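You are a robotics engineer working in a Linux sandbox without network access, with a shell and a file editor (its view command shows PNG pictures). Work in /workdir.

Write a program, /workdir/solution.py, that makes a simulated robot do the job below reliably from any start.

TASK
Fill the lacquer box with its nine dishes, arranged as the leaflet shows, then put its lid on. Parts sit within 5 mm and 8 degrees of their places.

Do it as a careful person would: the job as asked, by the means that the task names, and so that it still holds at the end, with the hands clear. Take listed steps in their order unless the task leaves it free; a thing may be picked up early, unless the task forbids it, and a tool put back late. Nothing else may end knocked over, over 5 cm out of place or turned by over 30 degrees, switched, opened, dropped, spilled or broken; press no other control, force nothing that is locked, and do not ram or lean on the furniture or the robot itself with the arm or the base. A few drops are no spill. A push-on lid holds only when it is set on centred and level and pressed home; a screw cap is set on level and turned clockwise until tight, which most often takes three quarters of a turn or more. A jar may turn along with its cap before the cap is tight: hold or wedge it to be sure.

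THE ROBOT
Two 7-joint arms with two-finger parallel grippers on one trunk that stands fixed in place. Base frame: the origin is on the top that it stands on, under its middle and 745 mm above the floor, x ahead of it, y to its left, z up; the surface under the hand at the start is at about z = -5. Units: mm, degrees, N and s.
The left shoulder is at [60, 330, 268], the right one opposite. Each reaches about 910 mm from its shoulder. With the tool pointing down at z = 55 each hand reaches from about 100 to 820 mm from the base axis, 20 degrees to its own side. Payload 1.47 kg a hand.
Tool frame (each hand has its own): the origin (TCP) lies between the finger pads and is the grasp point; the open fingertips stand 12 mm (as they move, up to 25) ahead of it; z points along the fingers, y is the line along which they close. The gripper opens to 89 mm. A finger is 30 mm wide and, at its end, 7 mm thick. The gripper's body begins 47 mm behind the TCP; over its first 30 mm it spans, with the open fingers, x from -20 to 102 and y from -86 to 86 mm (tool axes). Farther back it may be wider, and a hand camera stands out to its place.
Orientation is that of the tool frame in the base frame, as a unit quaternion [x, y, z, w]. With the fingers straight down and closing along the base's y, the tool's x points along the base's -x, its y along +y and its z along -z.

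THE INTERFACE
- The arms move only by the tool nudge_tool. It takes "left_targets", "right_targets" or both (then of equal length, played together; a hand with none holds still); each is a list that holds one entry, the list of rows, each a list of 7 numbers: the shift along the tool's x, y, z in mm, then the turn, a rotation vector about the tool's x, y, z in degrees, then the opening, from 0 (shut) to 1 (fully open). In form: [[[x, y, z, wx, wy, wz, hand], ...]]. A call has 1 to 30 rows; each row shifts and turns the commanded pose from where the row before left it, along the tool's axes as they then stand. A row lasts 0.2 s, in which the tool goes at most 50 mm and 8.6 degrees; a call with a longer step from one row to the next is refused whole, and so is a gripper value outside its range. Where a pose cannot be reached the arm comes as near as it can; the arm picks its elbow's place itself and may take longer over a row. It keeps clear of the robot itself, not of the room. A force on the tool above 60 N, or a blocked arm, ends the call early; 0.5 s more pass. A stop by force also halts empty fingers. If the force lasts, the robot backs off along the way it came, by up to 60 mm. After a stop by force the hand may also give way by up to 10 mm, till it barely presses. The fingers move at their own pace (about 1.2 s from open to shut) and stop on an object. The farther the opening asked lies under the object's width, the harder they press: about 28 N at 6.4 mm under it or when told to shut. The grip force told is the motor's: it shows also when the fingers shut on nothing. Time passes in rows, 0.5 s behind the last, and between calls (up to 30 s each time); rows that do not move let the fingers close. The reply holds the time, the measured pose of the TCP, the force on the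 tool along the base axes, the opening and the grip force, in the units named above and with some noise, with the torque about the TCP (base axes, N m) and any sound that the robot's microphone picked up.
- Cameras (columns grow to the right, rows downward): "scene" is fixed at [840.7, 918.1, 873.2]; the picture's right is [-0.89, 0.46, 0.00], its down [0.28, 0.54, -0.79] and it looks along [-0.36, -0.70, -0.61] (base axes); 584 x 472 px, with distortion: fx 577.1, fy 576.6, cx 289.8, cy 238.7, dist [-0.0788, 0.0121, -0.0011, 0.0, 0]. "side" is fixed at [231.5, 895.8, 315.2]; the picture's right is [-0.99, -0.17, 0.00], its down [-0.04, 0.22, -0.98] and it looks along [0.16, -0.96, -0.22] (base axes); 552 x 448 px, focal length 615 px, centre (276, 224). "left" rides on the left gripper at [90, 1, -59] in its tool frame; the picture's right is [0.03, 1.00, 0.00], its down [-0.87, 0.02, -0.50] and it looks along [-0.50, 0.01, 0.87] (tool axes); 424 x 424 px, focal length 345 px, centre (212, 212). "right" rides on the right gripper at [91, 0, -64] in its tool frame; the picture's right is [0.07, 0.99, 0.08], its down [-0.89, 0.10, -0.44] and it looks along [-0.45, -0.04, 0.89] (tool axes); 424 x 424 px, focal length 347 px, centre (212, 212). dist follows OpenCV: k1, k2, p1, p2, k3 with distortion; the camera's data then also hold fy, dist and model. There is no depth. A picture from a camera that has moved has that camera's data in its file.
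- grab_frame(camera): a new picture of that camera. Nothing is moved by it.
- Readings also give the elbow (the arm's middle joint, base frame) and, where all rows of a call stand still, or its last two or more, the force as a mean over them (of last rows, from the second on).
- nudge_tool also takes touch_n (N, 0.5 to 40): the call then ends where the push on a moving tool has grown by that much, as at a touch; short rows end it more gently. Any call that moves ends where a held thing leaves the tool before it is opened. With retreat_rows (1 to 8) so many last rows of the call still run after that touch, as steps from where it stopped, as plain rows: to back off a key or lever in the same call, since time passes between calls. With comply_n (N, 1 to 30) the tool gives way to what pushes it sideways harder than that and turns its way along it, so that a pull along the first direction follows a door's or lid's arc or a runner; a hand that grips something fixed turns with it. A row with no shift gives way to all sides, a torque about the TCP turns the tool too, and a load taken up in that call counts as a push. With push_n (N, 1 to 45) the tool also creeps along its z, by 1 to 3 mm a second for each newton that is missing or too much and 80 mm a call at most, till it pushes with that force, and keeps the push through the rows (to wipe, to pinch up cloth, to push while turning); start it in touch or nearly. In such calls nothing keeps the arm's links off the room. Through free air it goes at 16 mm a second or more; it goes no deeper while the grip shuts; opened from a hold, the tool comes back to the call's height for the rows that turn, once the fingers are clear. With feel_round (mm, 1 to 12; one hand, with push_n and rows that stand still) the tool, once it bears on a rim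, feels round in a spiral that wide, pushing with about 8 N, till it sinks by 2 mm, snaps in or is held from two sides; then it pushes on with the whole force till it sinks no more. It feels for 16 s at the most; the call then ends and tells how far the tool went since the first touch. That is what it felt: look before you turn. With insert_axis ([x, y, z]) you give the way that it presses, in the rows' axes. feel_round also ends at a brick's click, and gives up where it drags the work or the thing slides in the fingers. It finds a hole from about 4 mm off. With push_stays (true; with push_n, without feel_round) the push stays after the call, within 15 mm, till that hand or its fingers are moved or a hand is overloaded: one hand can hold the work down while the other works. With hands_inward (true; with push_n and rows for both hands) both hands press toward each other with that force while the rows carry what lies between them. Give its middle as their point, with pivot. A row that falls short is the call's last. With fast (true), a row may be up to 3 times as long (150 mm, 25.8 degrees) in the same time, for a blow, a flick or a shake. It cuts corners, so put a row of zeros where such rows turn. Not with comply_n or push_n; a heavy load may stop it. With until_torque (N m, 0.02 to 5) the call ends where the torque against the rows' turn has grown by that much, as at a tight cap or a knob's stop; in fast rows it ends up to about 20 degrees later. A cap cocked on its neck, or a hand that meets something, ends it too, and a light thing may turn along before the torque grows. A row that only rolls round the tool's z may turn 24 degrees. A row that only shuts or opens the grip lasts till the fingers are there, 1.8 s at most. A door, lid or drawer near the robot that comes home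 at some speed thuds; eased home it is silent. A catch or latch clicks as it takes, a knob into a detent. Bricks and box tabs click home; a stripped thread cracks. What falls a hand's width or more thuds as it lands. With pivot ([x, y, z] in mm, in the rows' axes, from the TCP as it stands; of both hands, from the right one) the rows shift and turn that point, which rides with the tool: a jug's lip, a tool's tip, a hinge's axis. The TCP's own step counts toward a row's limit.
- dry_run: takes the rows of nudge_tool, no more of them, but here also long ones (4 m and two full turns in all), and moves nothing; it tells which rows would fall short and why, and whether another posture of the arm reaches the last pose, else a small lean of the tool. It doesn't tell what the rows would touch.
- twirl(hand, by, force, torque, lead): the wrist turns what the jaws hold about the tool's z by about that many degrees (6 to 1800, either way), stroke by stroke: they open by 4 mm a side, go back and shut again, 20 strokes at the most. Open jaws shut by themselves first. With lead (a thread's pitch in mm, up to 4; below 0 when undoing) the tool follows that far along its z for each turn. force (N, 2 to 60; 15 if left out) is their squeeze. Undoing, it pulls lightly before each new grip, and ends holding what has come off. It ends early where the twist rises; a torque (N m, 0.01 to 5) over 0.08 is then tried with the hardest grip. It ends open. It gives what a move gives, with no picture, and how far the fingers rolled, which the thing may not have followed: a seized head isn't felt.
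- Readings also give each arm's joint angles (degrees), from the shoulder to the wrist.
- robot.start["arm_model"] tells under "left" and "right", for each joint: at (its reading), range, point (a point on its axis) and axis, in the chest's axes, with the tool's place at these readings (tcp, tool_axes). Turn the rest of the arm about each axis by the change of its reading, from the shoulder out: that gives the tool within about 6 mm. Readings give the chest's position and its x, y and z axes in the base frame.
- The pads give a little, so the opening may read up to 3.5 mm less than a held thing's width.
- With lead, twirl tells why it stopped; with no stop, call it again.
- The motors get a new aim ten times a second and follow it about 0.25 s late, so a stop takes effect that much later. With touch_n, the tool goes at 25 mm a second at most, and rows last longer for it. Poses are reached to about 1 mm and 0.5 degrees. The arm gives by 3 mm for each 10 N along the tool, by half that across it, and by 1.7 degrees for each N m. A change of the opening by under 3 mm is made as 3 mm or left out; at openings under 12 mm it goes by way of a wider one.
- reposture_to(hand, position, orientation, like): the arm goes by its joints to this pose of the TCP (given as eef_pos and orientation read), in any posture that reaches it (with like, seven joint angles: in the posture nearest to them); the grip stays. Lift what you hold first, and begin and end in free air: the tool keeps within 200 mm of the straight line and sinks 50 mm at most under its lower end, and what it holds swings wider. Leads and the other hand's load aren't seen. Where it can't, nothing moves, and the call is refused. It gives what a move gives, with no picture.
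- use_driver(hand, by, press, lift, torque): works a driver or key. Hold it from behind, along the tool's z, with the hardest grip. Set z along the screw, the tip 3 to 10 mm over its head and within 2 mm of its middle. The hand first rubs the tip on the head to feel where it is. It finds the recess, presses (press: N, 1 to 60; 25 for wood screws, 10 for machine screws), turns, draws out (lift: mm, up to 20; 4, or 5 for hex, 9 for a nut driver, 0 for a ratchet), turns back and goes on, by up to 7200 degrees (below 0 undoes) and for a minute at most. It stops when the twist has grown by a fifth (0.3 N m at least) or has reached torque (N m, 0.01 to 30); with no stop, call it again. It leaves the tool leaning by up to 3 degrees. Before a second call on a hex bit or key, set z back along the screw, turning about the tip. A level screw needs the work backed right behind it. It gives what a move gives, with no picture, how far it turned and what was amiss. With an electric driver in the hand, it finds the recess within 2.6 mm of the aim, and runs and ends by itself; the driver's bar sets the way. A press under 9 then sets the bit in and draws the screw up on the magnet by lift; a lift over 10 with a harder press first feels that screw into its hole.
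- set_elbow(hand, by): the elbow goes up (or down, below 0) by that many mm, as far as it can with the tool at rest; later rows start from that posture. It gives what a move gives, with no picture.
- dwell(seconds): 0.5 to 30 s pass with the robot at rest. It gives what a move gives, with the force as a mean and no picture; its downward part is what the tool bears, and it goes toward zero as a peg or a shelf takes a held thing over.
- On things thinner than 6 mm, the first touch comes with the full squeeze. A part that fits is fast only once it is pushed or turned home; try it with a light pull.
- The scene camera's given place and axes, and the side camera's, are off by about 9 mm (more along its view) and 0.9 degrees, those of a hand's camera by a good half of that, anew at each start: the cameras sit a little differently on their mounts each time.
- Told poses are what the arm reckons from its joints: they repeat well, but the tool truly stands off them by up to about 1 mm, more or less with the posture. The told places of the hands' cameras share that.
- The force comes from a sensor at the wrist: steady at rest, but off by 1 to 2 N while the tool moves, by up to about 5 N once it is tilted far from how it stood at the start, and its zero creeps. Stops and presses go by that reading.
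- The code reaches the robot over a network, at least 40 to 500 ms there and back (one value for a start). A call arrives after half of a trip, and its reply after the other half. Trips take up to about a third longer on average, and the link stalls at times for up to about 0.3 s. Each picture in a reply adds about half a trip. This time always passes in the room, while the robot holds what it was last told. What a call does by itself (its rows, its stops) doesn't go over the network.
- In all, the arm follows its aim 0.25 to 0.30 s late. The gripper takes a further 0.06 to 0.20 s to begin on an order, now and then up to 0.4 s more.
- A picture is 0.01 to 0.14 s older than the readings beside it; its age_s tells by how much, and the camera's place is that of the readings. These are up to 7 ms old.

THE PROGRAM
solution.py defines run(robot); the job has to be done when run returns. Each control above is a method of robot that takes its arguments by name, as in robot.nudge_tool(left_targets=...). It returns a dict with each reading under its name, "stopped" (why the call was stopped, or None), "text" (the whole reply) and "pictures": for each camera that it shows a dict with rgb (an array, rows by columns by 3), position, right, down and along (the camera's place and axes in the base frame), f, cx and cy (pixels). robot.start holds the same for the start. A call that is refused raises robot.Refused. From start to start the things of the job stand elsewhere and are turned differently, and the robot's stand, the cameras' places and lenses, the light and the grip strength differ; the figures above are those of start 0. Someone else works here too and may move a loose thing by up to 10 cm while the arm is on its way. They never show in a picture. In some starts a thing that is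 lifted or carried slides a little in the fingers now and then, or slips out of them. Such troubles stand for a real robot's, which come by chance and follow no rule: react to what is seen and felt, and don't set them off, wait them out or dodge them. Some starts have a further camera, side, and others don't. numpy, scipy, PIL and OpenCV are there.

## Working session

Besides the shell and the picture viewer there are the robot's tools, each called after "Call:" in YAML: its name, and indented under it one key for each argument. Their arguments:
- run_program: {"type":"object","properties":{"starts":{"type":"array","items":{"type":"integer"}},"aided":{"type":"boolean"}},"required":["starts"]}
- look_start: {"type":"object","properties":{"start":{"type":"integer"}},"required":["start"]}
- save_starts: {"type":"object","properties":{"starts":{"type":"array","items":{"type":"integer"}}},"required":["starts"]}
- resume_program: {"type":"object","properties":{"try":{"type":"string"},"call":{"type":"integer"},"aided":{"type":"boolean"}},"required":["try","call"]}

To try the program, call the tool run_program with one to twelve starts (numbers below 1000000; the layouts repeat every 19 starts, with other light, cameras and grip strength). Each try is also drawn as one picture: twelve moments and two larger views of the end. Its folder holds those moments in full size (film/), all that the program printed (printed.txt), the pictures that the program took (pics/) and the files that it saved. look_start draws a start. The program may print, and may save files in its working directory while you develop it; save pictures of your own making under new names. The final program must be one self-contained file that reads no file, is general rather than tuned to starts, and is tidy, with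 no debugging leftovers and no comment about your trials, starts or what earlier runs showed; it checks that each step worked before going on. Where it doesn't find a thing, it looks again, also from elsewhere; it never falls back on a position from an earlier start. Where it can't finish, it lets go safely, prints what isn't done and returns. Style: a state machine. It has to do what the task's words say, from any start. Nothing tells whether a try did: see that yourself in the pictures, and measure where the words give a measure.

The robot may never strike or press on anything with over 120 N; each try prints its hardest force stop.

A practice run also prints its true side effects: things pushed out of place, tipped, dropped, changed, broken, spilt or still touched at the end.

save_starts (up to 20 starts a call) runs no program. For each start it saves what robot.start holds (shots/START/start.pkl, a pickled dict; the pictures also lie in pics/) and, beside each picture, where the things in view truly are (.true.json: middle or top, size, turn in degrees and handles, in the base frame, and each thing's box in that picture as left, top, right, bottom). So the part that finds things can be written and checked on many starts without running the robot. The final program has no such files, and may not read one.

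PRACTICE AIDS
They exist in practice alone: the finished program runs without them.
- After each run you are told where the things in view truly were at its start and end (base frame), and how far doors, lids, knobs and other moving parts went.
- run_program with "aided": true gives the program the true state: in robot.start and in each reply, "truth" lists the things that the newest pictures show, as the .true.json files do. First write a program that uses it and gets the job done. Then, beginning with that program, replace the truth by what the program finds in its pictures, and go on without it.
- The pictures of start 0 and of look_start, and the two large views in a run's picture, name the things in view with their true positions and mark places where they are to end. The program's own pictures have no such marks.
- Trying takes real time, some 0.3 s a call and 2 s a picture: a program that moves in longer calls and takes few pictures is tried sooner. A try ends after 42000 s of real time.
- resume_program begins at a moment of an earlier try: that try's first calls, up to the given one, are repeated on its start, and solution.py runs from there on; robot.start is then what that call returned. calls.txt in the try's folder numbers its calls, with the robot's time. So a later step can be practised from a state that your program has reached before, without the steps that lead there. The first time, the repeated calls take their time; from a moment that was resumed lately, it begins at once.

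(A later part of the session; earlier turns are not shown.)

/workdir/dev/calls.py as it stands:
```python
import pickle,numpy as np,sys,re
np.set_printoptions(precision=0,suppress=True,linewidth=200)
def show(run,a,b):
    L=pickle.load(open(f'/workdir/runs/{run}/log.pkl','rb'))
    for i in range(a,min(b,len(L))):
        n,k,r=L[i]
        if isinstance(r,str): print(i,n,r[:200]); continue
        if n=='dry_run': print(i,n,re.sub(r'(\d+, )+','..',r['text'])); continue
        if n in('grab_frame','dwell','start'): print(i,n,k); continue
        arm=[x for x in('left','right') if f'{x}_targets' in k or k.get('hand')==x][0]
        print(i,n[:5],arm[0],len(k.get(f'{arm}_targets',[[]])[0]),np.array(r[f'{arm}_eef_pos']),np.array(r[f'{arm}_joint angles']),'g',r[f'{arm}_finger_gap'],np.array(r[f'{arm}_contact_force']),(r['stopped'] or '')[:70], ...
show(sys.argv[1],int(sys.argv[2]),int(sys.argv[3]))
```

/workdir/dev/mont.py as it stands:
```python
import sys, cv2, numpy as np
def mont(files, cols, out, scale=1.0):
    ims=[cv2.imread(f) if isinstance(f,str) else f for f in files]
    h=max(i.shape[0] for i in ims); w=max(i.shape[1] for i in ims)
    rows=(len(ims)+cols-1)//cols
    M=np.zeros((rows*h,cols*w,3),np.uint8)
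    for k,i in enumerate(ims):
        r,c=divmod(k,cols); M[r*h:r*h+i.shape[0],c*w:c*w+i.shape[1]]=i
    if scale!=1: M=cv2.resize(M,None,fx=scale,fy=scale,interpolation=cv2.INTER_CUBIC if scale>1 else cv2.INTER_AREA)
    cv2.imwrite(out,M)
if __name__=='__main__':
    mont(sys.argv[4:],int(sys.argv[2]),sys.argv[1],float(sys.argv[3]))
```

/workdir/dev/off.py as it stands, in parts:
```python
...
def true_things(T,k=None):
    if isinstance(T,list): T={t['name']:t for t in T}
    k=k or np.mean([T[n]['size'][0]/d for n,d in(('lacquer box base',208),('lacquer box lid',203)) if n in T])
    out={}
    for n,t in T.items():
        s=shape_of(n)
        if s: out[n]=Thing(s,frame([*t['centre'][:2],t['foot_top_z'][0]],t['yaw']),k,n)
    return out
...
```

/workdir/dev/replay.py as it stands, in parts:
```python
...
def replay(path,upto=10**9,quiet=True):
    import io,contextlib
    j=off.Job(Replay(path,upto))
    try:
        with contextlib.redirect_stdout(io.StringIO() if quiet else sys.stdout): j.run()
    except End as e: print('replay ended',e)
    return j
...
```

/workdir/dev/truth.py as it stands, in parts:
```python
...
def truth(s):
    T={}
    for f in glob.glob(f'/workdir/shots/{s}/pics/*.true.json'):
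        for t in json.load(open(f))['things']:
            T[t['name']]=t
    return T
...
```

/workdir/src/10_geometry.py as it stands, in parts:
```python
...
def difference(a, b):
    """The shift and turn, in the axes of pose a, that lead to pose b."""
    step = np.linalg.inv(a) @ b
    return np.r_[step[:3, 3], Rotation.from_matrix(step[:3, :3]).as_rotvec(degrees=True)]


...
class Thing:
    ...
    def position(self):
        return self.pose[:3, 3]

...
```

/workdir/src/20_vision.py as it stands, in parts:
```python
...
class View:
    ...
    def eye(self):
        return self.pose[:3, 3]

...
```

```bash
cd /workdir/dev; tail -42 ../runs/022_start89/trace.txt | cut -c1-240; echo; grep -n "pine nut" ../runs/022_start84/trace.txt | head -20; awk '$1>=439 && $1<=545' ../runs/022_start84/trace.txt | cut -c1-220
```

```text
358 711s inspect>CHOOS 0.59 0.59 ju0.54 ju0.71 se0.67 se0.65 gi0.67 gi0.68 po0.70 po0.69 ap0.68 ap0.64 be0.58 be0.58 [-1.6 -1.2  0.  -0.5  0. ] terr[ 0.4 -1.9 -0.8 -0.4] worst 2.7 
358 711s choose>APPRO  == pine nut cup ('right', 270, 90, 0, True) tilt 0 
361 716s approach>GRIP pi0.81 pi0.81 terr[ 0.1  0.6 -0.3  0.5] 
0 0s DROP pine nut cup
370 732s recover>SEARC   
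379 751s search>CHOOS  lid[502 323] pin[429 -70] !fallen pin 3v tilt0 true tilt0 r55 err2 cpu10
379 751s choose>APPRO  == pine nut cup ('right', 0, 90, 0, True) tilt 0 
383 766s approach>GRIP pi0.74 pi0.74 terr[ 0.6 -0.  -0.6  0.1] 
389 776s align>LOWER pi0.69 pi0.69 0.67 slid[ 0.   0.7 -2.5  0.  -0.2 -0. ] terr[1.1 0.3 0.5 0.3] box terr[-0.4  0.4 -0.3  0.1] 
393 784s lower>RELEA  [-0.   0.2  1.1  0.2  0.2] touch6.4
397 789s inspect>CHOOS 0.67 0.67 ju0.66 ju0.81 se0.68 se0.65 gi0.66 gi0.66 po0.69 po0.61 ap0.53 ap0.54 be0.69 be0.70 [-0.   0.5  0.   0.7  0. ] terr[ 0.5  0.2 -0.8  0.7] worst 2.4 
397 789s choose>APPRO  == lid ('left', 225, 90, 0, True) tilt 0 
405 806s approach>GRIP li0.28 li0.43 terr[ 0.6  1.7 -0.3  0.6] 
0 0s DROP lid
414 823s recover>SEARC   
423 842s search>CHOOS  lid[414 -12] !fallen lid 3v tilt17 true tilt15 r27 err15 cpu8
423 842s choose>APPRO  == lid ('left', 135, 90, 0, True) tilt 17 
427 854s approach>GRIP li0.91 li0.91 terr[-7.9 -7.2 34.6  2.1]tilt15 
438 876s align>LOWER li0.81 li0.81 0.65 0.65 slid[-0.1 -1.8 -0.3 -0.3 -0.2  0.4] terr[-0.9  2.9 -2.7  0.7]tilt1 box terr[-0.2  1.9 -0.3  0.1] 
441 884s lower>ALIGN  [-0.6  0.2 66.9  0.1  0.1] touch5.6
444 886s align>LOWER li0.81 li0.81 0.66 0.66 slid[ 0.  -0.6 -0.3 -0.6  0.1  0. ] terr[-1.3  3.7 -0.7  1.3]tilt1 box terr[-1.4  1.8 -0.3  0.2] 
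447 895s lower>ALIGN  [ 0.6 -0.5 67.7 -0.4  0.2] touch7.0
450 897s align>LOWER li0.81 li0.81 0.66 0.66 slid[ 0.1 -0.   0.3 -0.1 -0.2 -0. ] terr[-0.7  2.8 -2.3  0.7]tilt1 box terr[-1.4  1.7 -0.3  0.2] 
453 905s lower>ALIGN  [ 0.3 -0.8 66.9  0.   0.3] touch8.2
456 907s align>LOWER li0.81 li0.81 0.67 0.67 slid[ 0.1  0.   0.3  0.1 -0.   0. ] terr[-0.1  2.4 -3.2  1.2] box terr[-1.4  1.8 -0.3  0.2] 
459 916s lower>ALIGN  [ 1.5  0.9 67.1  0.1  0. ] touch8.2
462 918s align>LOWER li0.80 li0.80 0.66 0.66 slid[-0.1 -0.1  0.  -0.1  0.1  0. ] terr[-0.8  3.4 -2.3  1.2]tilt1 box terr[-0.6  2.  -0.3  0.2] 
465 926s lower>ALIGN  [-1.1  0.7 67.6  0.   0.2] touch7.5
468 928s align>LOWER li0.80 li0.80 0.66 0.66 slid[ 0.3  0.1 -0.4 -0.  -0.   0. ] terr[-1.4  2.9 -3.1  1.2]tilt1 box terr[-0.6  2.  -0.3  0.1] 
471 937s lower>ALIGN  [ 1.8 -0.1 66.9  0.1  0.1] touch7.3
474 939s align>LOWER li0.80 li0.80 0.67 0.67 slid[ 0.2 -0.3  0.1 -0.2 -0.1 -0. ] terr[-1.6  2.4 -2.4  1.2]tilt1 box terr[-0.6  1.  -0.3  0.1] 
477 947s lower>CARRY  [-0.8  2.8 66.4  0.1  0.2] touch7.9
480 953s align>LOWER li0.89 li0.89 slid[ 0.   0.6  0.1  0.5 -0.2 -0.1] terr[-0.6  3.  -3.8  0.7] box terr[-0.6  1.  -0.3  0.1] 
483 959s lower>RELEA  [ 38.7 282.9 -10.5  -9.5   0.5] 
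493 979s inspect>CHOOS 0.62 0.63 ju0.66 ju0.60 se0.87 se0.87 gi0.69 gi0.74 po0.76 po0.74 ap0.73 ap0.59 be0.60 be0.60 [ 39.9 283.8  -7.   -9.3   0. ] terr[ 1.8  4.7 -0.3  0.7] worst 3.0 
493 979s choose>APPRO  == lid ('left', 0, 90, 0, True) tilt 0 
502 997s approach>GRIP li0.28 li0.46 terr[ 0.4  0.6 -0.3  0.3] 
514 1020s align>LOWER li0.82 li0.84 0.66 0.66 slid[-0.  -3.3 -2.9  0.6 -0.3  0.1] terr[-0.6  2.5 -3.2  0.5] box terr[-0.2  1.  -0.3  0.2] 
518 1029s lower>RELEA  [-0.9  0.8 -3.  -0.1  0.3] touch2.6
529 1051s inspect>CHOOS li0.89 li0.89 [ 0.8 -3.2  0.6 -0.6  0.2] terr[ 0.7  0.   0.3 -0.4] worst 3.0 
529 1051s choose>FINIS   
532 1060s finish>END   

95:439 921s choose>APPRO  == pine nut cup ('left', 270, 90, 0, True) tilt 0 
97:0 0s DROP pine nut cup
100:469 984s choose>APPRO  == pine nut cup ('left', 0, 45, 0, False) tilt 90 
106:494 1044s choose>APPRO  == pine nut cup ('left', 0, 180, 0, False) tilt 91 
112:519 1105s choose>APPRO  == pine nut cup ('left', 0, 269, 0, False) tilt 90 
118:544 1165s choose>APPRO  == pine nut cup ('left', 0, 179, 0, False) tilt 91 
124:569 1226s choose>APPRO  == pine nut cup ('left', 0, 45, 0, False) tilt 90 
130:594 1285s choose>APPRO  == pine nut cup ('left', 0, 135, 0, False) tilt 90 
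136:614 1332s choose>APPRO  == pine nut cup ('left', 180, 90, 0, True) tilt 0 
439 921s inspect>CHOOS 0.48 0.73 gi0.79 gi0.79 ju0.58 ju0.73 ap0.70 ap0.70 ri0.75 ri0.75 po0.67 po0.67 se0.69 se0.68 [-1.7  0.4  0.  -0.   0. ] terr[ 0.2  0.  -0.2 -0.1] worst 2.1 
439 921s choose>APPRO  == pine nut cup ('left', 270, 90, 0, True) tilt 0 
450 945s approach>GRIP pi0.84 pi0.84 terr[ 0.7 -0.3 -0.3  0.3] 
458 962s recover>SEARC   
469 984s search>CHOOS  lid[292 357] pin[417  43] !fallen pin 3v tilt90 true tilt90 r141 err1 cpu11
469 984s choose>APPRO  == pine nut cup ('left', 0, 45, 0, False) tilt 90 
473 1001s approach>GRIP pi0.83 pi0.83 terr[-0.1 22.9 39.2 -0.4]tilt90 
479 1013s align>LOWER pi0.88 pi0.88 slid[-0.5 -0.5  0.1 -0.2 -0.1  0. ] terr[ 7.9 10.2 22.6 11.6]tilt35 box terr[ 0.9 -0.7 -0.3 -0.1] 
482 1019s lower>RECOV  [ 60.4 162.7   7.7  12.3  34.9] touch2.5
484 1022s recover>SEARC   
494 1044s search>CHOOS  lid[292 357] pin[361 123] !fallen pin 3v tilt91 true tilt90 r200 err0 cpu11
494 1044s choose>APPRO  == pine nut cup ('left', 0, 180, 0, False) tilt 91 
498 1060s approach>GRIP pi0.86 pi0.86 terr[-0.5 22.7 39.2  0.4]tilt90 
504 1073s align>LOWER pi0.87 pi0.89 slid[-0.3 -0.2 -0.1 -0.1  0.  -0.2] terr[ 8.5 10.5 22.6  5.3]tilt35 box terr[ 1.3 -0.6 -0.3 -0. ] 
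507 1078s lower>RECOV  [ -6.7 163.2   7.4  -9.7  34.6] touch2.2
509 1082s recover>SEARC   
519 1105s search>CHOOS  lid[292 357] pin[294 109] !fallen pin 3v tilt90 true tilt90 r201 err0 cpu11
519 1105s choose>APPRO  == pine nut cup ('left', 0, 269, 0, False) tilt 90 
523 1121s approach>GRIP pi0.85 pi0.85 terr[-0.2 22.8 39.3  1.2]tilt90 
530 1135s align>LOWER pi0.89 pi0.90 slid[ 0.2  0.3 -0.1  0.1 -0.1 -0.2] terr[ 8.4 10.  22.5  5.4]tilt35 box terr[ 1.5 -0.2 -0.3  0.1] 
533 1141s lower>RECOV  [-61.1 158.    7.9  -7.6  34.9] touch3.0
535 1145s recover>SEARC   
544 1165s search>CHOOS  lid[292 357] pin[246  78] !fallen pin 3v tilt91 true tilt90 r192 err1 cpu10
544 1165s choose>APPRO  == pine nut cup ('left', 0, 179, 0, False) tilt 91 
```

```bash
cd /workdir/dev; python calls.py 022_start84 478 486 | cut -c1-330; for r in ../runs/019_* ../runs/020_* ../runs/022_*; do echo "$(basename $r) $(grep -a 'calibrate>READ' $r/trace.txt | sed 's/.* k /k /') | $(grep -a 'align>LOWER li' $r/trace.txt | head -1 | sed 's/.*slid/slid/') n=$(grep -ac 'align>LOWER li' $r/trace.txt)"; done
```

```text
478 nudge l 13 [331. 104.  66.] [ 61.  10.   7. 146. -66.  64.  65.] g 44.8 [ 1.  1. -1.] 
479 grab_frame {'camera': 'left'}
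480 nudge l 8 [331. 104.  44.] [ 61.  15.   7. 145. -68.  63.  68.] g 44.8 [ 1.  1. -0.] 
481 nudge l 1 [331. 104.  43.] [ 61.  15.   7. 145. -68.  63.  68.] g 44.8 [ 1.  2. -1.] 
482 nudge l 9 [332. 104.  40.] [ 61.  16.   7. 145. -68.  63.  69.] g 44.8 [ 1.  2. -0.] stopped in row 5 (left hand): the force on the tool changed by as much
483 nudge l 3 [332. 104.  40.] [ 61.  16.   7. 145. -68.  63.  69.] g 53.2 [ 1.  2. -1.] 
484 nudge l 5 [331. 103. 110.] [ 60.   2.   8. 147. -61.  67.  57.] g 53.2 [ 1.  1. -0.] 
485 nudge l 12 [352. 101. 244.] [ 57. -28. -17. 141. -10.  57.   8.] g 88.8 [ 0.  1. -0.] 
019_start47 k 1.059 terr[-0.2 -0.7 -1.9  0.3]  |  n=0
019_start48 k 0.946 terr[-0.2  1.4  1.6  0.3]  |  n=0
019_start49 k 1.027 terr[ 0.3 -0.4 -1.  -0.4]  |  n=0
019_start50 k 0.986 terr[-0.1  0.7 -1.   0.6]  |  n=0
019_start52 k 1.044 terr[ 0.4 -0.2  0.4 -0.5]  |  n=0
019_start53 k 1.047 terr[ 0.5 -0.2 -0.6  0.2]  cpu3 |  n=0
020_start57 k 0.959 terr[-0.7 -0.2 -0.2 -0.5]  | slid[-0.4 -0.6  0.7  0.1  0.5  0.4] terr[-0.2  0.3  0.9 -0.3]tilt1 box terr[-0.4 -1.3 -0.2  0.4]  n=1
020_start58 k 0.997 terr[-0.6 -0.7  0.  -0.1]  | slid[ 0.2  0.4  1.  -0.3 -0.1 -0.2] terr[-0.2  0.4  1.5  0.4] box terr[ 0.  -0.6  0.   0.3]  n=1
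020_start62 k 1.019 terr[ 0.3  0.5 -0.7  0.3]  | slid[-0.1 -0.3  0.5 -0.  -0.1 -0.1] terr[-0.1 -0.3  1.3 -0.6] box terr[-0.8  1.2 -0.7  0.3]  n=1
020_start63 k 1.049 terr[ 0.3  0.1 -0.7 -0. ]  | slid[-0.6 -0.   2.8 -0.4 -0.1 -0.4] terr[ 0.4 -1.4  2.1  0.7] box terr[ 1.1  1.4 -0.7  0.2]  n=1
020_start65 k 0.954 terr[-0.2  0.  -0.5 -0.3]  |  n=0
020_start66 k 1.059 terr[-0.8 -0.3  0.7  0. ]  | slid[ 0.7  0.5  0.2  0.2 -0.3 -0.3] terr[0.2 0.  0.8 0.2] box terr[-0.9 -0.4  0.7 -0.4]  n=1
020_start67 k 0.945 terr[ 0.   0.7 -0.5  0.4]  | slid[ 0.3 -0.1  0.6  0.1 -0.1 -0.1] terr[-0.3  0.   0.8 -0.5] box terr[ 0.4  0.4 -0.5 -0.4]  n=1
020_start68 k 1.022 terr[ 0.   0.4 -1.  -0.4] !right short[ 94.8  31.1  24.5   0.2   0.1 -35. ] at[-15.6 261.7 379.6 -27.1  -0.   -0.1]  7: the arm would meet the robot's body; shor !notravel right [  6. 264. 404. -84.  -0.  -0.]>[-60. 260. 330.  90.  -0.   0.] !right short[-122.1   18.9   15.4    2.6    4.4  -13.3] at[   3.6  365.5  237.  -115.7   -0.    12.3]  11: the arm would meet the robot's body; sho !right short[ 96.6 -54.5   7.    2.5 -31.2 -56.9] at[ 20.6 457.1 190.7 -43.1  -0.  -15. ]  2: joint 1, 7 at its end (1 is at the should !notravel right [  51.  447.  166. -130.   -0.   20.]>[ 21. 457. 191. -43.  -0. -15.] !right short[117.6 -32.8  15.1   1.7 -33.3 -36.5] at[ 16.2 415.7 190.7 -58.7  -0.  -15. ]  2: joint 7 at its end (1 is at the shoulder) !notravel right [  51.  447.  166. -129.   -0.   20.]>[ 16. 416. 191. -59.  -0. -15.] !right short[ 69.7 -67.1  -2.1   3.3 -29.1 -77. ] at[ 25.9 488.3 190.7 -28.3  -0.  -15. ]  2: joint 7 at its end (1 is at the shoulder) !notravel right [  51.  447.  166. -129.   -0.   20.]>[ 26. 488. 191. -28.  -0. -15.] !right short[130.4  -4.9  19.8   0.9 -34.3 -16.3] at[ 13.2 366.5 190.7 -75.6  -0.  -15. ]  2: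 joint 7 at its end (1 is at the shoulder) !notravel right [  51.  447.  166. -129.   -0.   20.]>[ 13. 367. 191. -76.  -0. -15.] !right short[-22.7 -77.2 -21.7   9.2 -16.1 -47.3] at[ 41.3 477.2 178.2 -71.8  -0.1   2.3]  2: joint 7 at its end (1 is at the shoulder) !notravel right [  51.  447.  166. -129.   -0.   20.]>[ 32. 508. 191. -14.  -0. -15.] !right short[131.7  25.4  20.3   0.2 -34.5   3.5] at[ 12.4 313.4 190.7 -94.9  -0.  -15. ]  2: joint 7 at its end (1 is at the shoulder) !notravel right [  51.  447.  166. -130.   -0.   20.]>[ 12. 313. 191. -95.  -0. -15.] !right short[-46.7 -67.7 -30.2  11.2 -15.5 -57.4] at[ 44.1 480.4 178.2 -64.8  -0.2   2.3]  2: joint 7 at its end (1 is at the shoulder) !notravel right [  51.  447.  166. -130.   -0.   20.]>[ 38. 514. 191.   0.  -0. -15.] !right short[-38.6  -1.3 -12.1 -13.3   6.8 -67.5] at[ 26.5 336.1 212.3 -59.   -0.1  -7.4]  2: joint 2, 7 at its end (1 is at the should !notravel right [  16.  263.  190. -117.   -0.  -15.]>[ 38. 409. 235.   0.  -0.   0.] !right short[-36.5  -7.6 -12.2 -11.1   6.4 -57.9] at[ 25.4 334.9 212.5 -67.3  -0.   -7.5]  2: joint 2, 7 at its end (1 is at the should !notravel right [  16.  264.  192. -117.   -0.  -14.]>[ 35. 407. 235. -18.  -0.   0.] !right short[-36.3   2.8 -11.9 -14.6   6.1 -76.8] at[ 28.1 335.5 213.  -49.7  -0.1  -7.2]  2: joint 2, 7 at its end (1 is at the should !notravel right [  17.  266.  192. -117.   -0.  -14.]>[ 40. 407. 235.  18.  -0.   0.] !right short[-31.7 -14.3 -12.2  -8.7   6.5 -47.3] at[ 24.9 332.2 213.5 -76.   -0.   -7.2]  2: joint 2, 7 at its end (1 is at the should !notravel right [  17.  266.  194. -117.   -0.  -14.]>[ 33. 399. 235. -36.  -0.   0.] !right short[-33.6   8.2 -11.3 -15.8   5.7 -86.4] at[ 29.7 332.5 214.2 -40.6  -0.   -7. ]  2: joint 2, 7 at its end (1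 is at the should !notravel right [  18.  267.  195. -116.   -0.  -14.]>[ 42. 399. 235.  36.  -0.   0.] !right short[-76.8 -58.9 -21.5  -8.8  11.6 -75.3] at[ 31.3 387.1 234.5 -53.8  -0.    0. ]  2: joint 2, 7 at its end (1 is at the should !notravel right [  18.  268.  196. -116.   -0.  -13.]>[ 31. 387. 235. -54.  -0.   0.] !right short[-28.9  12.  -11.9 -16.5   4.7 -95.4] at[ 31.  327.6 215.1 -31.2  -0.   -6.7]  2: joint 2, 7 at its end (1 is at the should !notravel right [  19.  269.  197. -116.   -0.  -13.]>[ 44. 387. 235.  54.  -0.   0.] !right short[-57.4 -55.5 -24.6  -6.1  12.1 -53.9] at[ 30.2 372.1 234.5 -72.6  -0.    0. ]  2: joint 2, 7 at its end (1 is at the should !notravel right [  19.  270.  198. -116.   -0.  -13.]>[ 30. 372. 235. -73.  -0.   0.] !right short[-12.1  25.2  -9.4 -12.8   3.8 -69.5] at[ 27.8 303.8 210.  -53.   -0.1  -8.6]  2: joint 2, 7 at its end (1 is at the should !notravel right [  19.  271.  198. -115.   -0.  -13.]>[ 45. 372. 235.  73.  -0.   0.] !right short[-40.4 -45.  -26.3  -3.1  11.5 -32.4] at[ 29.8 355.3 234.5 -92.3  -0.    0. ]  2: joint 2, 7 at its end (1 is at the should !notravel right [  21.  275.  201. -115.   -0.  -12.]>[ 30. 355. 235. -92.  -0.   0.] !right short[ -6.9  26.8  -8.9 -13.3   3.7 -77.8] at[ 29.  302.6 212.3 -44.   -0.2  -7.7]  2: joint 2, 7 at its end (1 is at the should !notravel right [  21.  274.  202. -115.   -0.  -12.]>[ 45. 355. 235.  92.  -0.   0.] !right short[ 47.4 -50.6  34.5   9.1   8.8 -88.7] at[ 22.6 327.1 199.8 -15.1  -0.1  11. ]  2: joint 2, 7 at its end (1 is at the should !notravel right [  31.  340.  234. -112.   -0.    1.]>[ 15. 315. 165.  83.  -0.  22.] !right short[ 52.3 -26.   36.    8.3   9.3 -78.6] at[ 24.3 304.5 199.9 -26.3  -0.1  11.3]  2: joint 2, 7 at its end (1 is at the should !notravel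 right [  31.  340.  235. -112.   -0.    1.]>[ 18. 269. 165.  60.  -0.  22.] !right short[ 30.3 -75.8  34.8  10.3   8.3 -98.8] at[ 22.9 351.9 200.3  -4.6  -0.1  11.3]  2: joint 2, 7 at its end (1 is at the should !notravel right [  31.  339.  235. -112.   -0.    1.]>[ 15. 363. 165. 102.  -0.  22.] !right short[ 46.1  -2.2  36.7   7.7   9.4 -68.4] at[ 28.1 286.1 200.2 -39.9  -0.1  11.3]  2: joint 2, 7 at its end (1 is at the should !notravel right [  31.  340.  236. -111.   -0.    1.]>[ 26. 233. 165.  32.  -0.  22.] !right short[ 25.2 -65.2  23.5   5.8   6.6 -72. ] at[ 26.6 362.9 212.5 -34.4  -0.3   8. ]  2: joint 2, 7 at its end (1 is at the should !notravel right [  31.  340.  236. -111.   -0.    1.]>[ 18. 409. 165. 120.  -0.  22.] !right short[ 27.5  16.8  37.4   6.6   9.9 -58.5] at[ 34.3 279.9 200.7 -55.5  -0.2  11.5]  2: joint 2, 7 at its end (1 is at the should !notravel right [  31.  338.  237. -111.   -0.    1.]>[ 38. 220. 165.   0.  -0.  22.] !right short[  8.6 -79.   24.3   6.7   6.6 -80.8] at[ 27.8 376.  212.5 -26.2  -0.3   8.2]  2: joint 2, 7 at its end (1 is at the should !notravel right [  31.  338.  237. -110.   -1.    1.]>[ 22. 448. 165. 136.  -0.  22.] !right short[  5.3  28.1  36.2   5.7   9.8 -47.1] at[ 40.2 286.  201.3 -71.2  -0.3  11.5]  2: joint 2, 7 at its end (1 is at the should !notravel right [  32.  338.  237. -110.   -1.    1.]>[ 49. 233. 165. -32.  -0.  22.] !right short[ -7.9 -85.5  24.1   7.5   6.2 -85. ] at[ 29.9 384.1 213.1 -23.   -0.4   8.3]  2: joint 2, 7 at its end (1 is at the should !notravel right [  32.  338.  238. -110.   -1.    1.]>[ 27. 477. 165. 151.  -0.  22.] !right short[-62.4  34.   71.3  16.4  17.7 -74.1] at[ 57.2 268.5 165.2 -59.7  -0.   22. ]  2: joint 2, 7 at its end (1 is at the should !notravel right [  32.  338.  238.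 -110.   -1.    2.]>[ 57. 269. 165. -60.  -0.  22.] !right short[-27.1 -92.5  22.7   9.    6.3 -93.3] at[ 32.  391.5 213.2 -15.8  -0.5   8.8]  2: joint 2, 7 at its end (1 is at the should !notravel right [  32.  338.  238. -109.   -1.    2.]>[ 32. 495. 165. 166.  -0.  22.] !right short[-78.3  23.5  69.2  11.9  18.1 -52.8] at[ 60.3 314.8 165.2 -82.7  -0.   22. ]  2: joint 2, 7 at its end (1 is at the should !notravel right [  33.  335.  238. -109.   -0.    3.]>[ 60. 315. 165. -83.  -0.  22.] !right short[-41.2 -88.1  22.1   9.7   5.3 -95.1] at[ 34.4 389.2 214.3 -15.2  -0.3   8.9]  2: joint 2, 7 at its end (1 is at the should !notravel right [  33.  335.  239. -109.   -0.    3.]>[ 38. 501. 165. 180.  -0.  22.] !right short[-87.8   7.9  66.8   8.2  18.3 -32.1] at[  59.9  363.5  165.2 -102.4   -0.    22. ]  2: joint 2, 7 at its end (1 is at the should !notravel right [  34.  338.  237. -110.   -1.    4.]>[  60.  363.  165. -102.   -0.   22.] !right short[-45.7  16.  -20.6  13.8  -7.2 -58.8] at[ 49.8 433.  174.2 -76.4   0.    9.3]  7: joint 7 at its end (1 is at the shoulder) !notravel right [  46.  471.  168. -133.    0.   17.]>[ 63. 313. 191.  95.  -0. -15.] !right short[-67.2  31.3 -29.   15.6  -9.5 -75.7] at[ 51.2 435.1 176.  -61.    0.1   6.1]  2: joint 7 at its end (1 is at the shoulder) !notravel right [  46.  471.  168. -133.    0.   17.]>[ 62. 367. 191.  76.  -0. -15.] !right short[-43.9  47.1 -21.5  18.   -8.7 -86.4] at[ 50.3 401.4 175.8 -49.1   0.1   6.5]  2: joint 7 at its end (1 is at the shoulder) !notravel right [  46.  471.  168. -133.    0.   17.]>[ 60. 262. 191. 118.  -0. -15.] !right short[ -83.6   53.   -37.6   16.2  -11.7 -101.2] at[ 52.3 443.4 179.4 -37.    0.1   1.1]  2: joint 7 at its end (1 is at the shoulder) !notravel right [  46.  471.  168. -133.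    0.   17.]>[ 59. 416. 191.  59.  -0. -15.] !right short[-25.4  39.5 -15.6  19.1  -8.2 -90.6] at[ 47.5 390.3 175.5 -42.    0.1   6.7]  2: joint 7 at its end (1 is at the shoulder) !notravel right [  46.  471.  168. -133.    0.   17.]>[ 51. 223. 191. 146.  -0. -15.] !right short[-86.4  26.  -38.5  14.6 -12.6 -91.3] at[ 50.1 464.1 179.4 -44.8   0.1   1.1]  2: joint 7 at its end (1 is at the shoulder) !notravel right [  46.  471.  168. -133.    0.   17.]>[ 54. 457. 191.  43.  -0. -15.] !right short[-81.9  -0.3 -37.   13.  -13.3 -81.4] at[ 47.4 479.7 179.5 -52.1   0.1   1.1]  2: joint 7 at its end (1 is at the shoulder) !notravel right [  46.  471.  168. -133.    0.   17.]>[ 49. 488. 191.  28.  -0. -15.] cpu11 | slid[ 0.6  0.3  1.1 -0.1 -0.1  0.2] terr[-0.3  0.1  2.2 -0.1] box terr[-1.5  0.2 -1.  -0.1]  n=2
020_start69 k 0.986 terr[ 0.6  0.  -0.6  0.5]  | slid[-0.2  1.3  1.6  0.2  0.1  0.1] terr[0.8 0.6 1.4 0.2] box terr[ 0.3 -0.2 -0.6  0.1]  n=1
020_start71 k 1.047 terr[ 0.4 -1.  -0.2 -0.5]  | slid[ 0.4  1.  -2.1  0.1 -0.2  0.2] terr[ 0.1  0.6  3.2 -0. ]tilt1 box terr[-0.2 -1.3 -0.2 -0.5]  n=1
020_start72 k 1.053 terr[ 1.   0.3 -0.7  0.3] !left short[ 98.6  34.2   7.4  -1.3 -29.7  53.6] at[-20.8 421.  190.5  41.6  -0.  -15. ]  3: joint 1, 2, 7 at its end (1 is at the sho !notravel left [-52. 414. 168. 126.   0.  18.]>[-21. 421. 190.  42.  -0. -15.] !left short[ 72.4  48.3   0.1  -1.7 -27.7  73.7] at[-26.6 451.2 190.5  27.4  -0.  -15. ]  2: joint 1, 2, 7 at its end (1 is at the sho !notravel left [-52. 414. 169. 126.   0.  18.]>[-27. 451. 190.  27.  -0. -15.] !left short[118.1  11.8  14.7  -1.  -31.6  33.3] at[-15.8 380.6 190.5  56.6  -0.  -15. ]  2: joint 1, 2, 7 at its end (1 is at the sho !notravel left [-52. 413. 169. 126.   0.  18.]>[-16. 381. 190.  57.  -0. -15.] !left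 short[-19.2  65.8 -16.2  -7.6 -15.2  46. ] at[-42.5 441.5 179.7  69.7   0.1   1.3]  2: joint 1, 2, 7 at its end (1 is at the sho !notravel left [-52. 413. 170. 126.   0.  18.]>[-33. 470. 190.  14.  -0. -15.] !left short[128.3 -16.3  18.8  -0.3 -31.9  13.1] at[-12.2 332.4 190.5  72.9  -0.  -15. ]  2: joint 1, 2, 7 at its end (1 is at the sho !notravel left [-52. 410. 171. 126.   0.  17.]>[-12. 332. 190.  73.  -0. -15.] !left short[-42.7  56.7 -23.3  -8.9 -14.6  55.9] at[-45.5 443.3 180.7  62.8   0.    1. ]  2: joint 1, 2, 7 at its end (1 is at the sho !notravel left [-52. 410. 171. 126.   0.  17.]>[-39. 476. 190.   0.  -0. -15.] !left short[124.3 -46.2  15.9  -0.1 -30.6  -6.6] at[-10.8 279.5 190.5  91.6  -0.  -15. ]  2: joint 2, 7 at its end (1 is at the should !left short[ 28.5   1.  104.4  -0.1   0.2  -0. ] at[-10.8 279.5 190.5  91.6  -0.  -15. ]  8: joint 2, 7 at its end (1 is at the should !notravel left [-11. 279. 299.  92.   0. -15.]>[-11. 280. 190.  92.  -0. -15.] !left short[-54.3  16.4  70.2  17.5  -0.2  66.9] at[-28.2 374.6 244.8  39.1   0.1 -15.1]  2: joint 2, 7 at its end (1 is at the should !notravel left [-11. 281. 299.  92.   0. -15.]>[-46. 470. 190. -14.  -0. -15.] !left short[ 24.6 -26.9  99.   -5.1  -0.4 -18. ] at[-13.5 227.5 190.5 114.3  -0.  -15. ]  2: joint 2, 7 at its end (1 is at the should !left short[3.1 0.1 4.9 0.3 0.3 0.2] at[-13.5 227.5 190.5 114.3  -0.  -15. ]  9: joint 2, 7 at its end (1 is at the should !left short[-38.2   2.  -11.8  13.    6.6  68.9] at[-26.8 300.2 213.4  57.8   0.2  -7.2]  2: joint 2, 7 at its end (1 is at the should !notravel left [-14. 229. 192. 116.   0. -14.]>[-39. 371. 234.   0.  -0.   0.] !left short[-36.   -3.3 -12.1  14.7   6.3  78. ] at[-28.1 298.9 213.4  49.1   0.2  -7.2]  2: joint 2, 7 at its end (1 is at the should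 !notravel left [-15. 230. 193. 115.   0. -14.]>[-42. 369. 234. -17.  -0.   0.] !left short[-33.9   9.8 -11.9  10.6   6.3  57.8] at[-25.7 299.2 213.7  66.2   0.2  -7.2]  2: joint 2, 7 at its end (1 is at the should !notravel left [-16. 232. 194. 115.   0. -14.]>[-37. 369. 234.  17.  -0.   0.] !left short[-32.9  -7.2 -11.7  15.7   5.6  87.1] at[-29.9 296.4 214.2  39.9   0.2  -6.9]  2: joint 2, 7 at its end (1 is at the should !notravel left [-16. 232. 195. 115.   0. -14.]>[-44. 361. 234. -35.  -0.   0.] !left short[-30.4  15.  -11.8   8.2   6.2  47.3] at[-25.3 296.6 214.6  74.9   0.1  -6.8]  2: joint 2, 7 at its end (1 is at the should !notravel left [-17. 234. 196. 115.   0. -13.]>[-34. 361. 234.  35.  -0.   0.] !left short[-29.4 -11.8 -11.8  16.8   5.1  96.4] at[-31.5 291.7 215.2  30.7   0.1  -6.6]  2: joint 2, 7 at its end (1 is at the should !notravel left [-17. 233. 197. 114.   0. -13.]>[-46. 349. 234. -53.  -0.   0.] !left short[-72.9  59.9 -20.9   8.2  10.9  74.8] at[-32.3 349.5 234.3  53.1  -0.    0. ]  2: joint 2, 7 at its end (1 is at the should !notravel left [-18. 236. 198. 114.   0. -13.]>[-32. 349. 234.  53.  -0.   0.] !left short[-11.9 -24.7  -8.2  13.    3.9  70. ] at[-27.8 268.5 210.3  52.    0.1  -8.4]  2: joint 2, 7 at its end (1 is at the should !notravel left [-18. 235. 200. 114.   0. -13.]>[-47. 335. 234. -72.  -0.   0.] !left short[-52.7  55.2 -23.    5.3  11.2  52.9] at[-31.  334.5 234.3  71.8  -0.    0. ]  2: joint 2, 7 at its end (1 is at the should !notravel left [-19. 239. 201. 113.   0. -12.]>[-31. 335. 234.  72.  -0.   0.] !left short[ -6.3 -27.6  -9.4  13.7   3.7  78.5] at[-29.  266.1 212.5  42.7   0.2  -7.9]  2: joint 2, 7 at its end (1 is at the should !notravel left [-19. 238. 202. 113.   0. -12.]>[-48. 318. 234. -91.  -0.   0.] !left short[-33.3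  44.7 -24.    2.4  10.4  30. ] at[-30.6 317.8 234.3  91.3  -0.    0. ]  2: joint 2, 7 at its end (1 is at the should !notravel left [-21. 246. 206. 112.   0. -11.]>[-31. 318. 234.  91.  -0.   0.] !left short[ -0.8 -28.5  -9.   12.3   3.3  79.5] at[-29.5 263.9 215.2  39.4   0.3  -7.1]  2: joint 2, 7 at its end (1 is at the should !notravel left [-21. 246. 206. 112.   0. -11.]>[ -47.  301.  234. -112.   -0.    0.] !left short[45.5 46.9 34.8 -9.2  8.1 84.3] at[-22.5 290.2 199.8  13.2  -0.1  11.1]  3: joint 2, 7 at its end (1 is at the should !notravel left [-31. 301. 234. 107.   0.   1.]>[-13. 280. 165. -86.  -0.  22.] !left short[ 30.1  72.8  35.8 -10.9   7.9  96.4] at[-22.9 314.9 199.4   1.    0.   11.6]  2: joint 2, 7 at its end (1 is at the should !notravel left [-31. 301. 234. 106.   0.   1.]>[ -14.  329.  165. -105.   -0.   22.] !left short[48.6 24.6 35.5 -8.5  8.9 76.8] at[-23.9 267.1 199.8  21.8   0.   11.5]  2: joint 2, 7 at its end (1 is at the should !notravel left [-31. 300. 234. 106.   0.   1.]>[-16. 233. 165. -63.  -0.  22.] !left short[24.6 62.9 24.4 -6.2  5.9 70.6] at[-26.7 324.4 211.3  30.3   0.    8. ]  2: joint 2, 7 at its end (1 is at the should !notravel left [-32. 301. 236. 106.   0.   2.]>[ -17.  374.  165. -122.   -0.   22.] !left short[ 8.8 79.  24.  -7.2  6.2 79.6] at[-28.3 339.2 211.3  22.4   0.2   8.6]  2: joint 2, 7 at its end (1 is at the should !notravel left [-32. 301. 235. 106.   0.   2.]>[ -22.  411.  165. -137.   -0.   22.] !left short[-4.8 81.4 23.1 -7.2  5.8 81.6] at[-30.3 346.  212.6  22.3   0.2   8.2]  2: joint 2, 7 at its end (1 is at the should !notravel left [-32. 302. 236. 106.   0.   2.]>[ -27.  440.  165. -152.   -0.   22.] !left short[-25.4  90.   22.5  -8.8   5.7  92.6] at[-32.3 355.  211.9  12.8   0.2   8.6]  2: joint 2, 7 at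 its end (1 is at the should !notravel left [-32. 302. 236. 106.   1.   2.]>[ -33.  457.  165. -166.   -0.   22.] !left short[-68.2 -33.9  68.6 -15.1  17.2  70.5] at[-62.  233.2 165.   62.8  -0.   22. ]  2: joint 2, 7 at its end (1 is at the should !notravel left [-33. 299. 236. 105.   0.   2.]>[-62. 233. 165.  63.  -0.  22.] !left short[-82.5 -22.5  67.  -11.4  18.1  49.5] at[-65.  280.2 165.   85.7  -0.   22. ]  2: joint 2, 7 at its end (1 is at the should !notravel left [-34. 300. 236. 105.   0.   3.]>[-65. 280. 165.  86.  -0.  22.] !left short[-45.1 -13.  -18.3 -12.3  -6.4  53. ] at[-53.  396.3 173.6  78.   -0.2   9.5]  7: joint 1, 2, 7 at its end (1 is at the sho !notravel left [-49. 430. 168. 128.  -0.  16.]>[-68. 280. 190. -92.  -0. -15.] !left short[-48.4 -50.6 -21.9 -16.8  -8.5  84.7] at[-54.1 362.6 175.8  47.4  -0.1   6. ]  2: joint 7 at its end (1 is at the shoulder) !notravel left [-49. 431. 168. 128.  -0.  16.]>[ -65.  228.  190. -114.   -0.  -15.] !left short[-67.7 -28.2 -27.6 -14.1  -9.1  71.6] at[-54.6 397.9 175.8  61.2  -0.    5.9]  2: joint 7 at its end (1 is at the shoulder) !notravel left [-49. 431. 168. 128.  -0.  16.]>[-66. 332. 190. -73.  -0. -15.] !left short[-84.8 -49.6 -36.5 -14.8 -11.6  98.5] at[-55.7 405.7 179.5  35.8  -0.    0.7]  2: joint 7 at its end (1 is at the shoulder) !notravel left [-49. 431. 168. 128.  -0.  16.]>[-63. 381. 190. -57.  -0. -15.] !left short[-85.2 -22.5 -36.6 -13.3 -12.4  88.6] at[-53.2 425.8 179.5  43.3  -0.    0.7]  2: joint 7 at its end (1 is at the shoulder) !notravel left [-49. 431. 168. 128.  -0.  16.]>[-58. 421. 190. -42.  -0. -15.] !left short[-78.5   3.3 -34.6 -11.8 -13.2  78.7] at[-50.3 441.  179.5  50.4  -0.    0.7]  2: joint 7 at its end (1 is at the shoulder) !notravel left [-49. 431. 168. 128.  -0.  16.]>[-52.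 451. 190. -27.  -0. -15.] !left short[ 172.7    4.6 -116.8   12.6    6.5   64.4] at[ 22.8 243.6 260.9  12.7  -0.   -7.3]  2: joint 2, 7 at its end (1 is at the should !notravel left [-14. 227. 192. 115.  -0. -15.]>[ 60. 260. 330. -90.  -0.   0.] cpu10 |  n=0
020_start73 k 0.922 terr[0.  0.6 0.  0.4]  | slid[-0.3  0.1  0.3  0.2  0.  -0.3] terr[ 0.2 -0.1  1.2 -0.3] box terr[0.4 0.4 0.  0. ]  n=1
022_start68 k 1.025 terr[-0.4  0.4 -0.7 -0.5]  | slid[ 0.   0.   0.5 -0.4  0.1 -0.2] terr[-0.1 -0.2  3.2 -0.3]tilt1 box terr[-0.6  0.6 -0.7  0. ]  n=1
022_start72 k 1.051 terr[ 1.   0.2 -0.3  0.3]  | slid[-0.9  0.5  0.1  0.2  0.7 -0.5] terr[ 0.4  1.1  2.  -0.3]tilt1 box terr[-1.4  0.4 -0.3  0.5]  n=1
022_start74 k 0.983 terr[-0.1 -0.1 -0.3 -0.1]  | slid[-0.1  0.8  0.3 -0.1  0.1  0.2] terr[-0.1 -0.   2.3 -0.1] box terr[-0.2 -0.4 -0.3  0.2]  n=1
022_start75 k 0.955 terr[-0.   0.1  0.  -0.5]  | slid[ 0.3 -1.3 -0.2 -0.3 -0.1 -0.1] terr[-0.5  0.5  0.4  0.2] box terr[-0.5 -0.8  0.  -0.4]  n=1
022_start84 k 0.955 terr[ 0.3 -0.9 -0.3 -0.3]  | slid[ 1.  -1.8 -0.4 -0.2 -0.3 -0.1] terr[-1.1  0.7  1.6 -0.3] box terr[ 0.7 -0.4 -0.3  0.1]  n=1
022_start89 k 0.995 terr[-0.5  0.6 -0.3  0.3]  | slid[-0.1 -1.8 -0.3 -0.3 -0.2  0.4] terr[-0.9  2.9 -2.7  0.7]tilt1 box terr[-0.2  1.9 -0.3  0.1]  n=9
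```

```bash
cd /workdir/dev; cat replay.py | head -70; grep -a "calibrate>" ../runs/022_start89/trace.txt | cut -c1-200; python calls.py 022_start89 499 515 | cut -c1-110; grep -a "approach>GRIP li" ../runs/02[02]_*/trace.txt | cut -c1-120
```

```text
"""replay a logged run through the current src (must make the same calls)"""
import sys,glob,pickle
sys.path.insert(0,'/workdir/dev')
import off
from off import *
exec(compile(open('/workdir/dev/trace.py').read(),'trace','exec'),off.__dict__)
class End(Exception): pass
class Replay:
    class Refused(Exception): pass
    def __init__(s,path,upto=10**9):
        s.L=pickle.load(open(glob.glob(f'/workdir/runs/{path}/log.pkl')[0],'rb')); s.start=s.L[0][2]; s.log=[s.L[0]]; s.truth={}; s.upto=upto
    def __getattr__(s,n):
        def g(**k):
            i=len(s.log)
            if i>=len(s.L) or i>s.upto or s.L[i][0]!=n: raise End(f'{i} {n}')
            s.log.append(s.L[i]); r=s.L[i][2]
            if isinstance(r,str): raise s.Refused(r)
            for t in r.get('truth') or []: s.truth[t['name']]=t
            return r
        return g
def replay(path,upto=10**9,quiet=True):
    import io,contextlib
    j=off.Job(Replay(path,upto))
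    try:
        with contextlib.redirect_stdout(io.StringIO() if quiet else sys.stdout): j.run()
    except End as e: print('replay ended',e)
    return j
def crop(view,things,centre,half,scale,solids=(),gamma=.6,dots=True):
    im=draw(view,things if dots else [],scale,solids,flip=False,gamma=gamma); c=(view.project(centre)*scale).astype(int); h=half*scale
    im=cv2.copyMakeBorder(im,h,h,h,h,0); c=np.clip(c,0,424*scale); return im[c[1]:c[1]+2*h,c[0]:c[0]+2*h][::-1,::-1].copy()
69 123s calibrate>READ_ 0.89 0.00 0.90 0.88 0.89 0.82 0.86 0.87 0.84 0.94 0.83 0.81 0.79 0.82 k 0.995 terr[-0.5  0.6 -0.3  0.3] 
499 nudge l 9 [446. 259. 153.] [-10.  -9.  20. 140.   4.  49.  -3.] g 69.6 [0. 0. 2.] 
500 repos l 0 [446. 260. 153.] [  6.  -9.   4. 140.   1.  49.  -0.] g 69.6 [0. 1. 2.] 
501 grab_frame {'camera': 'left'}
502 dry_run every row is in reach
503 nudge l 3 [446. 255. 122.] [  7.  -5.   4. 142.   0.  43.   0.] g 41.6 [0. 1. 2.] 
504 nudge l 10 [448. 256.  83.] [  6.   0.   4. 144.  -0.  36.   1.] g 41.6 [0. 1. 2.] 
505 nudge l 3 [448. 256.  83.] [  6.   0.   4. 144.  -0.  36.   1.] g 25.6 [0. 1. 2.] 
506 nudge l 2 [448. 257.  97.] [  6.  -2.   4. 143.   0.  38.  -0.] g 25.6 [ 0.  1. -1.] 
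507 nudge l 14 [402. -24. 157.] [ 25.  10.  22. 118.  -4.  53.   4.] g 25.6 [0. 1. 0.] 
508 repos l 0 [402. -24. 157.] [ 41.   9.   5. 119.  -1.  53.   1.] g 25.6 [ 0.  1. -0.] 
509 grab_frame {'camera': 'left'}
510 nudge r 13 [ 294. -306.  320.] [ -18.  -56.   20.  142.    8.   87. -118.] g 88.8 [-0.  0.  0.] 
511 repos r 0 [ 295. -306.  320.] [ 14. -50.   1. 142.  -8.  87. -97.] g 88.8 [-0.  0.  0.] 
512 nudge r 13 [184. -30. 311.] [  46.  -40.   25.  138.   -0.   71. -116.] g 88.8 [0. 0. 0.] 
513 repos r 0 [185. -30. 310.] [  77.  -35.    2.  138.  -17.   74. -100.] g 88.8 [0. 0. 0.] 
514 grab_frame {'camera': 'right'}
../runs/020_start57/trace.txt:327 630s approach>GRIP li0.89 li0.89 terr[ 0.1  0.5 -0.2 -0.2] 
../runs/020_start58/trace.txt:316 669s approach>GRIP li0.75 li0.75 terr[0.1 0.7 0.  0.1] 
../runs/020_start58/trace.txt:328 692s approach>GRIP li0.83 li0.83 terr[ 0.1 -0.3  0.   0. ] 
../runs/020_start62/trace.txt:288 526s approach>GRIP li0.89 li0.89 terr[ 0.2 -0.4 -0.7 -0. ] 
../runs/020_start62/trace.txt:300 545s approach>GRIP li0.92 li0.92 terr[-0.3 -0.2 -0.7  0.3] 
../runs/020_start63/trace.txt:291 589s approach>GRIP li0.68 li0.68 terr[ 0.6 -1.9 -0.7  0.3] 
../runs/020_start66/trace.txt:298 576s approach>GRIP li0.76 li0.76 terr[-0.6  0.6  0.7 -0.1] 
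../runs/020_start67/trace.txt:288 499s approach>GRIP li0.74 li0.74 terr[ 0.3 -0.1 -0.5  0.2] 
../runs/020_start68/trace.txt:1271 858s approach>GRIP li0.83 li0.83 terr[-0.3  0.6 -1.   0.2] 
../runs/020_start69/trace.txt:301 565s approach>GRIP li0.87 li0.87 terr[ 1.3 -0.6 -0.6  0. ] 
../runs/020_start71/trace.txt:281 526s approach>GRIP li0.74 li0.74 terr[-0.5 -0.3 -0.2  0.2] 
../runs/020_start73/trace.txt:322 602s approach>GRIP li0.88 li0.88 terr[-0.4 -0.7  0.  -0.1] 
../runs/022_start68/trace.txt:576 1157s approach>GRIP li0.88 li0.88 terr[-0.6  0.7 -0.7  0.2] 
../runs/022_start68/trace.txt:605 1222s approach>GRIP li0.81 li0.81 terr[-10.    3.1  36.1  -1.8]tilt16 
../runs/022_start72/trace.txt:358 719s approach>GRIP li0.82 li0.82 terr[ 0.8  0.8 -0.3 -0.5] 
../runs/022_start72/trace.txt:381 771s approach>GRIP li0.85 li0.85 terr[  1.5 -10.4  29.1  -0.7]tilt14 
../runs/022_start74/trace.txt:532 1076s approach>GRIP li0.78 li0.79 terr[ 0.3 -0.3 -0.3  0.3] 
../runs/022_start74/trace.txt:554 1125s approach>GRIP li0.95 li0.95 terr[-9.7  4.9 38.3 -0. ]tilt16 
../runs/022_start75/trace.txt:401 887s approach>GRIP li0.82 li0.82 terr[0.2 0.5 0.  0.5] 
../runs/022_start75/trace.txt:432 967s approach>GRIP li0.95 li0.95 terr[ 8.1 -7.3 37.9 -2.4]tilt16 
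../runs/022_start84/trace.txt:635 1368s approach>GRIP li0.83 li0.83 terr[ 0.  -0.4 -0.3  0. ] 
../runs/022_start84/trace.txt:660 1425s approach>GRIP li0.88 li0.88 terr[-3.9 -6.2 24.   0.8]tilt11 
../runs/022_start89/trace.txt:405 806s approach>GRIP li0.28 li0.43 terr[ 0.6  1.7 -0.3  0.6] 
../runs/022_start89/trace.txt:427 854s approach>GRIP li0.91 li0.91 terr[-7.9 -7.2 34.6  2.1]tilt15 
../runs/022_start89/trace.txt:502 997s approach>GRIP li0.28 li0.46 terr[ 0.4  0.6 -0.3  0.3] 
```

```bash
cd /workdir/dev; cat off.py | head -40; cat > t.py <<'E'
import sys
from replay import *
import off
cal=off.calibrate
def c(box,views):
    r=cal(box,views)
    print('  ',r,'size %.4f'%box.size,'pos',box.position.round(1),'mount',off.difference(np.eye(4),views[0].mount.error).round(2))
    return r
off.calibrate=c
for p in sys.argv[1:]:
    j=replay(p,72)
    T=j.rig.robot.truth['lacquer box base']; print(p,'true',T['centre'],T['foot_top_z'],T['size'])
E
OMP_NUM_THREADS=1 python t.py 022_start89 022_start68 022_start74 020_start63 020_start71
```

```text
"""offline helpers: load the src parts and saved shots"""
import sys,glob,pickle,os,time
sys.path.insert(0,'/workdir/dev')
for f in sorted(glob.glob('/workdir/src/*.py')): exec(compile(open(f).read(),f,'exec'))
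from truth import truth
from mont import mont
np.set_printoptions(precision=2,suppress=True,linewidth=170)
def shape_of(n): return DISH if 'dish' in n else CUP if 'cup' in n else BOX if 'base' in n else LID if 'box lid' in n else None
def true_things(T,k=None):
    if isinstance(T,list): T={t['name']:t for t in T}
    k=k or np.mean([T[n]['size'][0]/d for n,d in(('lacquer box base',208),('lacquer box lid',203)) if n in T])
    out={}
    for n,t in T.items():
        s=shape_of(n)
        if s: out[n]=Thing(s,frame([*t['centre'][:2],t['foot_top_z'][0]],t['yaw']),k,n)
    return out
def draw(view,things,scale=2,solids=(),flip=True,gamma=.75):
    im=cv2.resize((255*(view.rgb[...,::-1]/255)**gamma).astype(np.uint8),None,fx=scale,fy=scale,interpolation=cv2.INTER_CUBIC)
    for t in things:
        for tr in traces_of(t,[view],list(solids)+[s for o in things if o is not t for s in o.solids()]):
            w=tr.match(np.zeros(6),1.2)[1]
            for q,ww in zip(tr.pixels,w): cv2.circle(im,tuple((((q+.5)*scale-.5)*16).astype(int)),18,(0,255,0) if ww>.4 else (255,80,255),-1,cv2.LINE_AA,4)
    return im[::-1,::-1].copy() if flip else im
class Fake:
    class Refused(Exception): pass
    def __init__(s,st): s.start=st
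    def grab_frame(s,camera): return {'pictures':{camera:s.pic}}
def old_views(path,n):
    S=pickle.load(open(path,'rb')); st=pickle.load(open(f'/workdir/shots/{n}/start.pkl','rb'))
    rig=Rig(Fake(st)); V=[]
    for s in S:
        if s['cam']=='scene': continue
        rig.readings=s['reading']; rig.robot.pic=s; a=rig.arms[s['cam']=='right']; v=a.look(); v.tag=s['tag']; v.cam=s['cam']; v.truth=s['truth']; V.append(v)
    return V
def old_survey(n): return old_views(f'/workdir/runs/008_start{n}/shots.pkl',n)
def log_views(path):
    L=pickle.load(open(glob.glob(f'/workdir/runs/{path}/log.pkl')[0],'rb')); rig=Rig(Fake(L[0][2])); V=[]; T={}
    for i,(n,k,r) in enumerate(L):
        if isinstance(r,str): continue
        for t in r.get('truth') or []: T[t['name']]=t
replay ended 73 dry_run
022_start89 true [402.0, -23.0, 7.0] [-4.0, 17.0] [208.0, 208.0, 21.0]
replay ended 73 nudge_tool
022_start68 true [346.0, -111.0, 6.0] [-4.0, 17.0] [214.0, 214.0, 22.0]
replay ended 73 nudge_tool
022_start74 true [464.0, 84.0, 2.0] [-8.0, 13.0] [206.0, 206.0, 21.0]
replay ended 2 nudge_tool
020_start63 true [298.0, 14.0, 3.0] [-8.0, 14.0] [219.0, 219.0, 22.0]
replay ended 2 nudge_tool
020_start71 true [270.0, -25.0, 10.0] [-1.0, 21.0] [219.0, 219.0, 22.0]
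```

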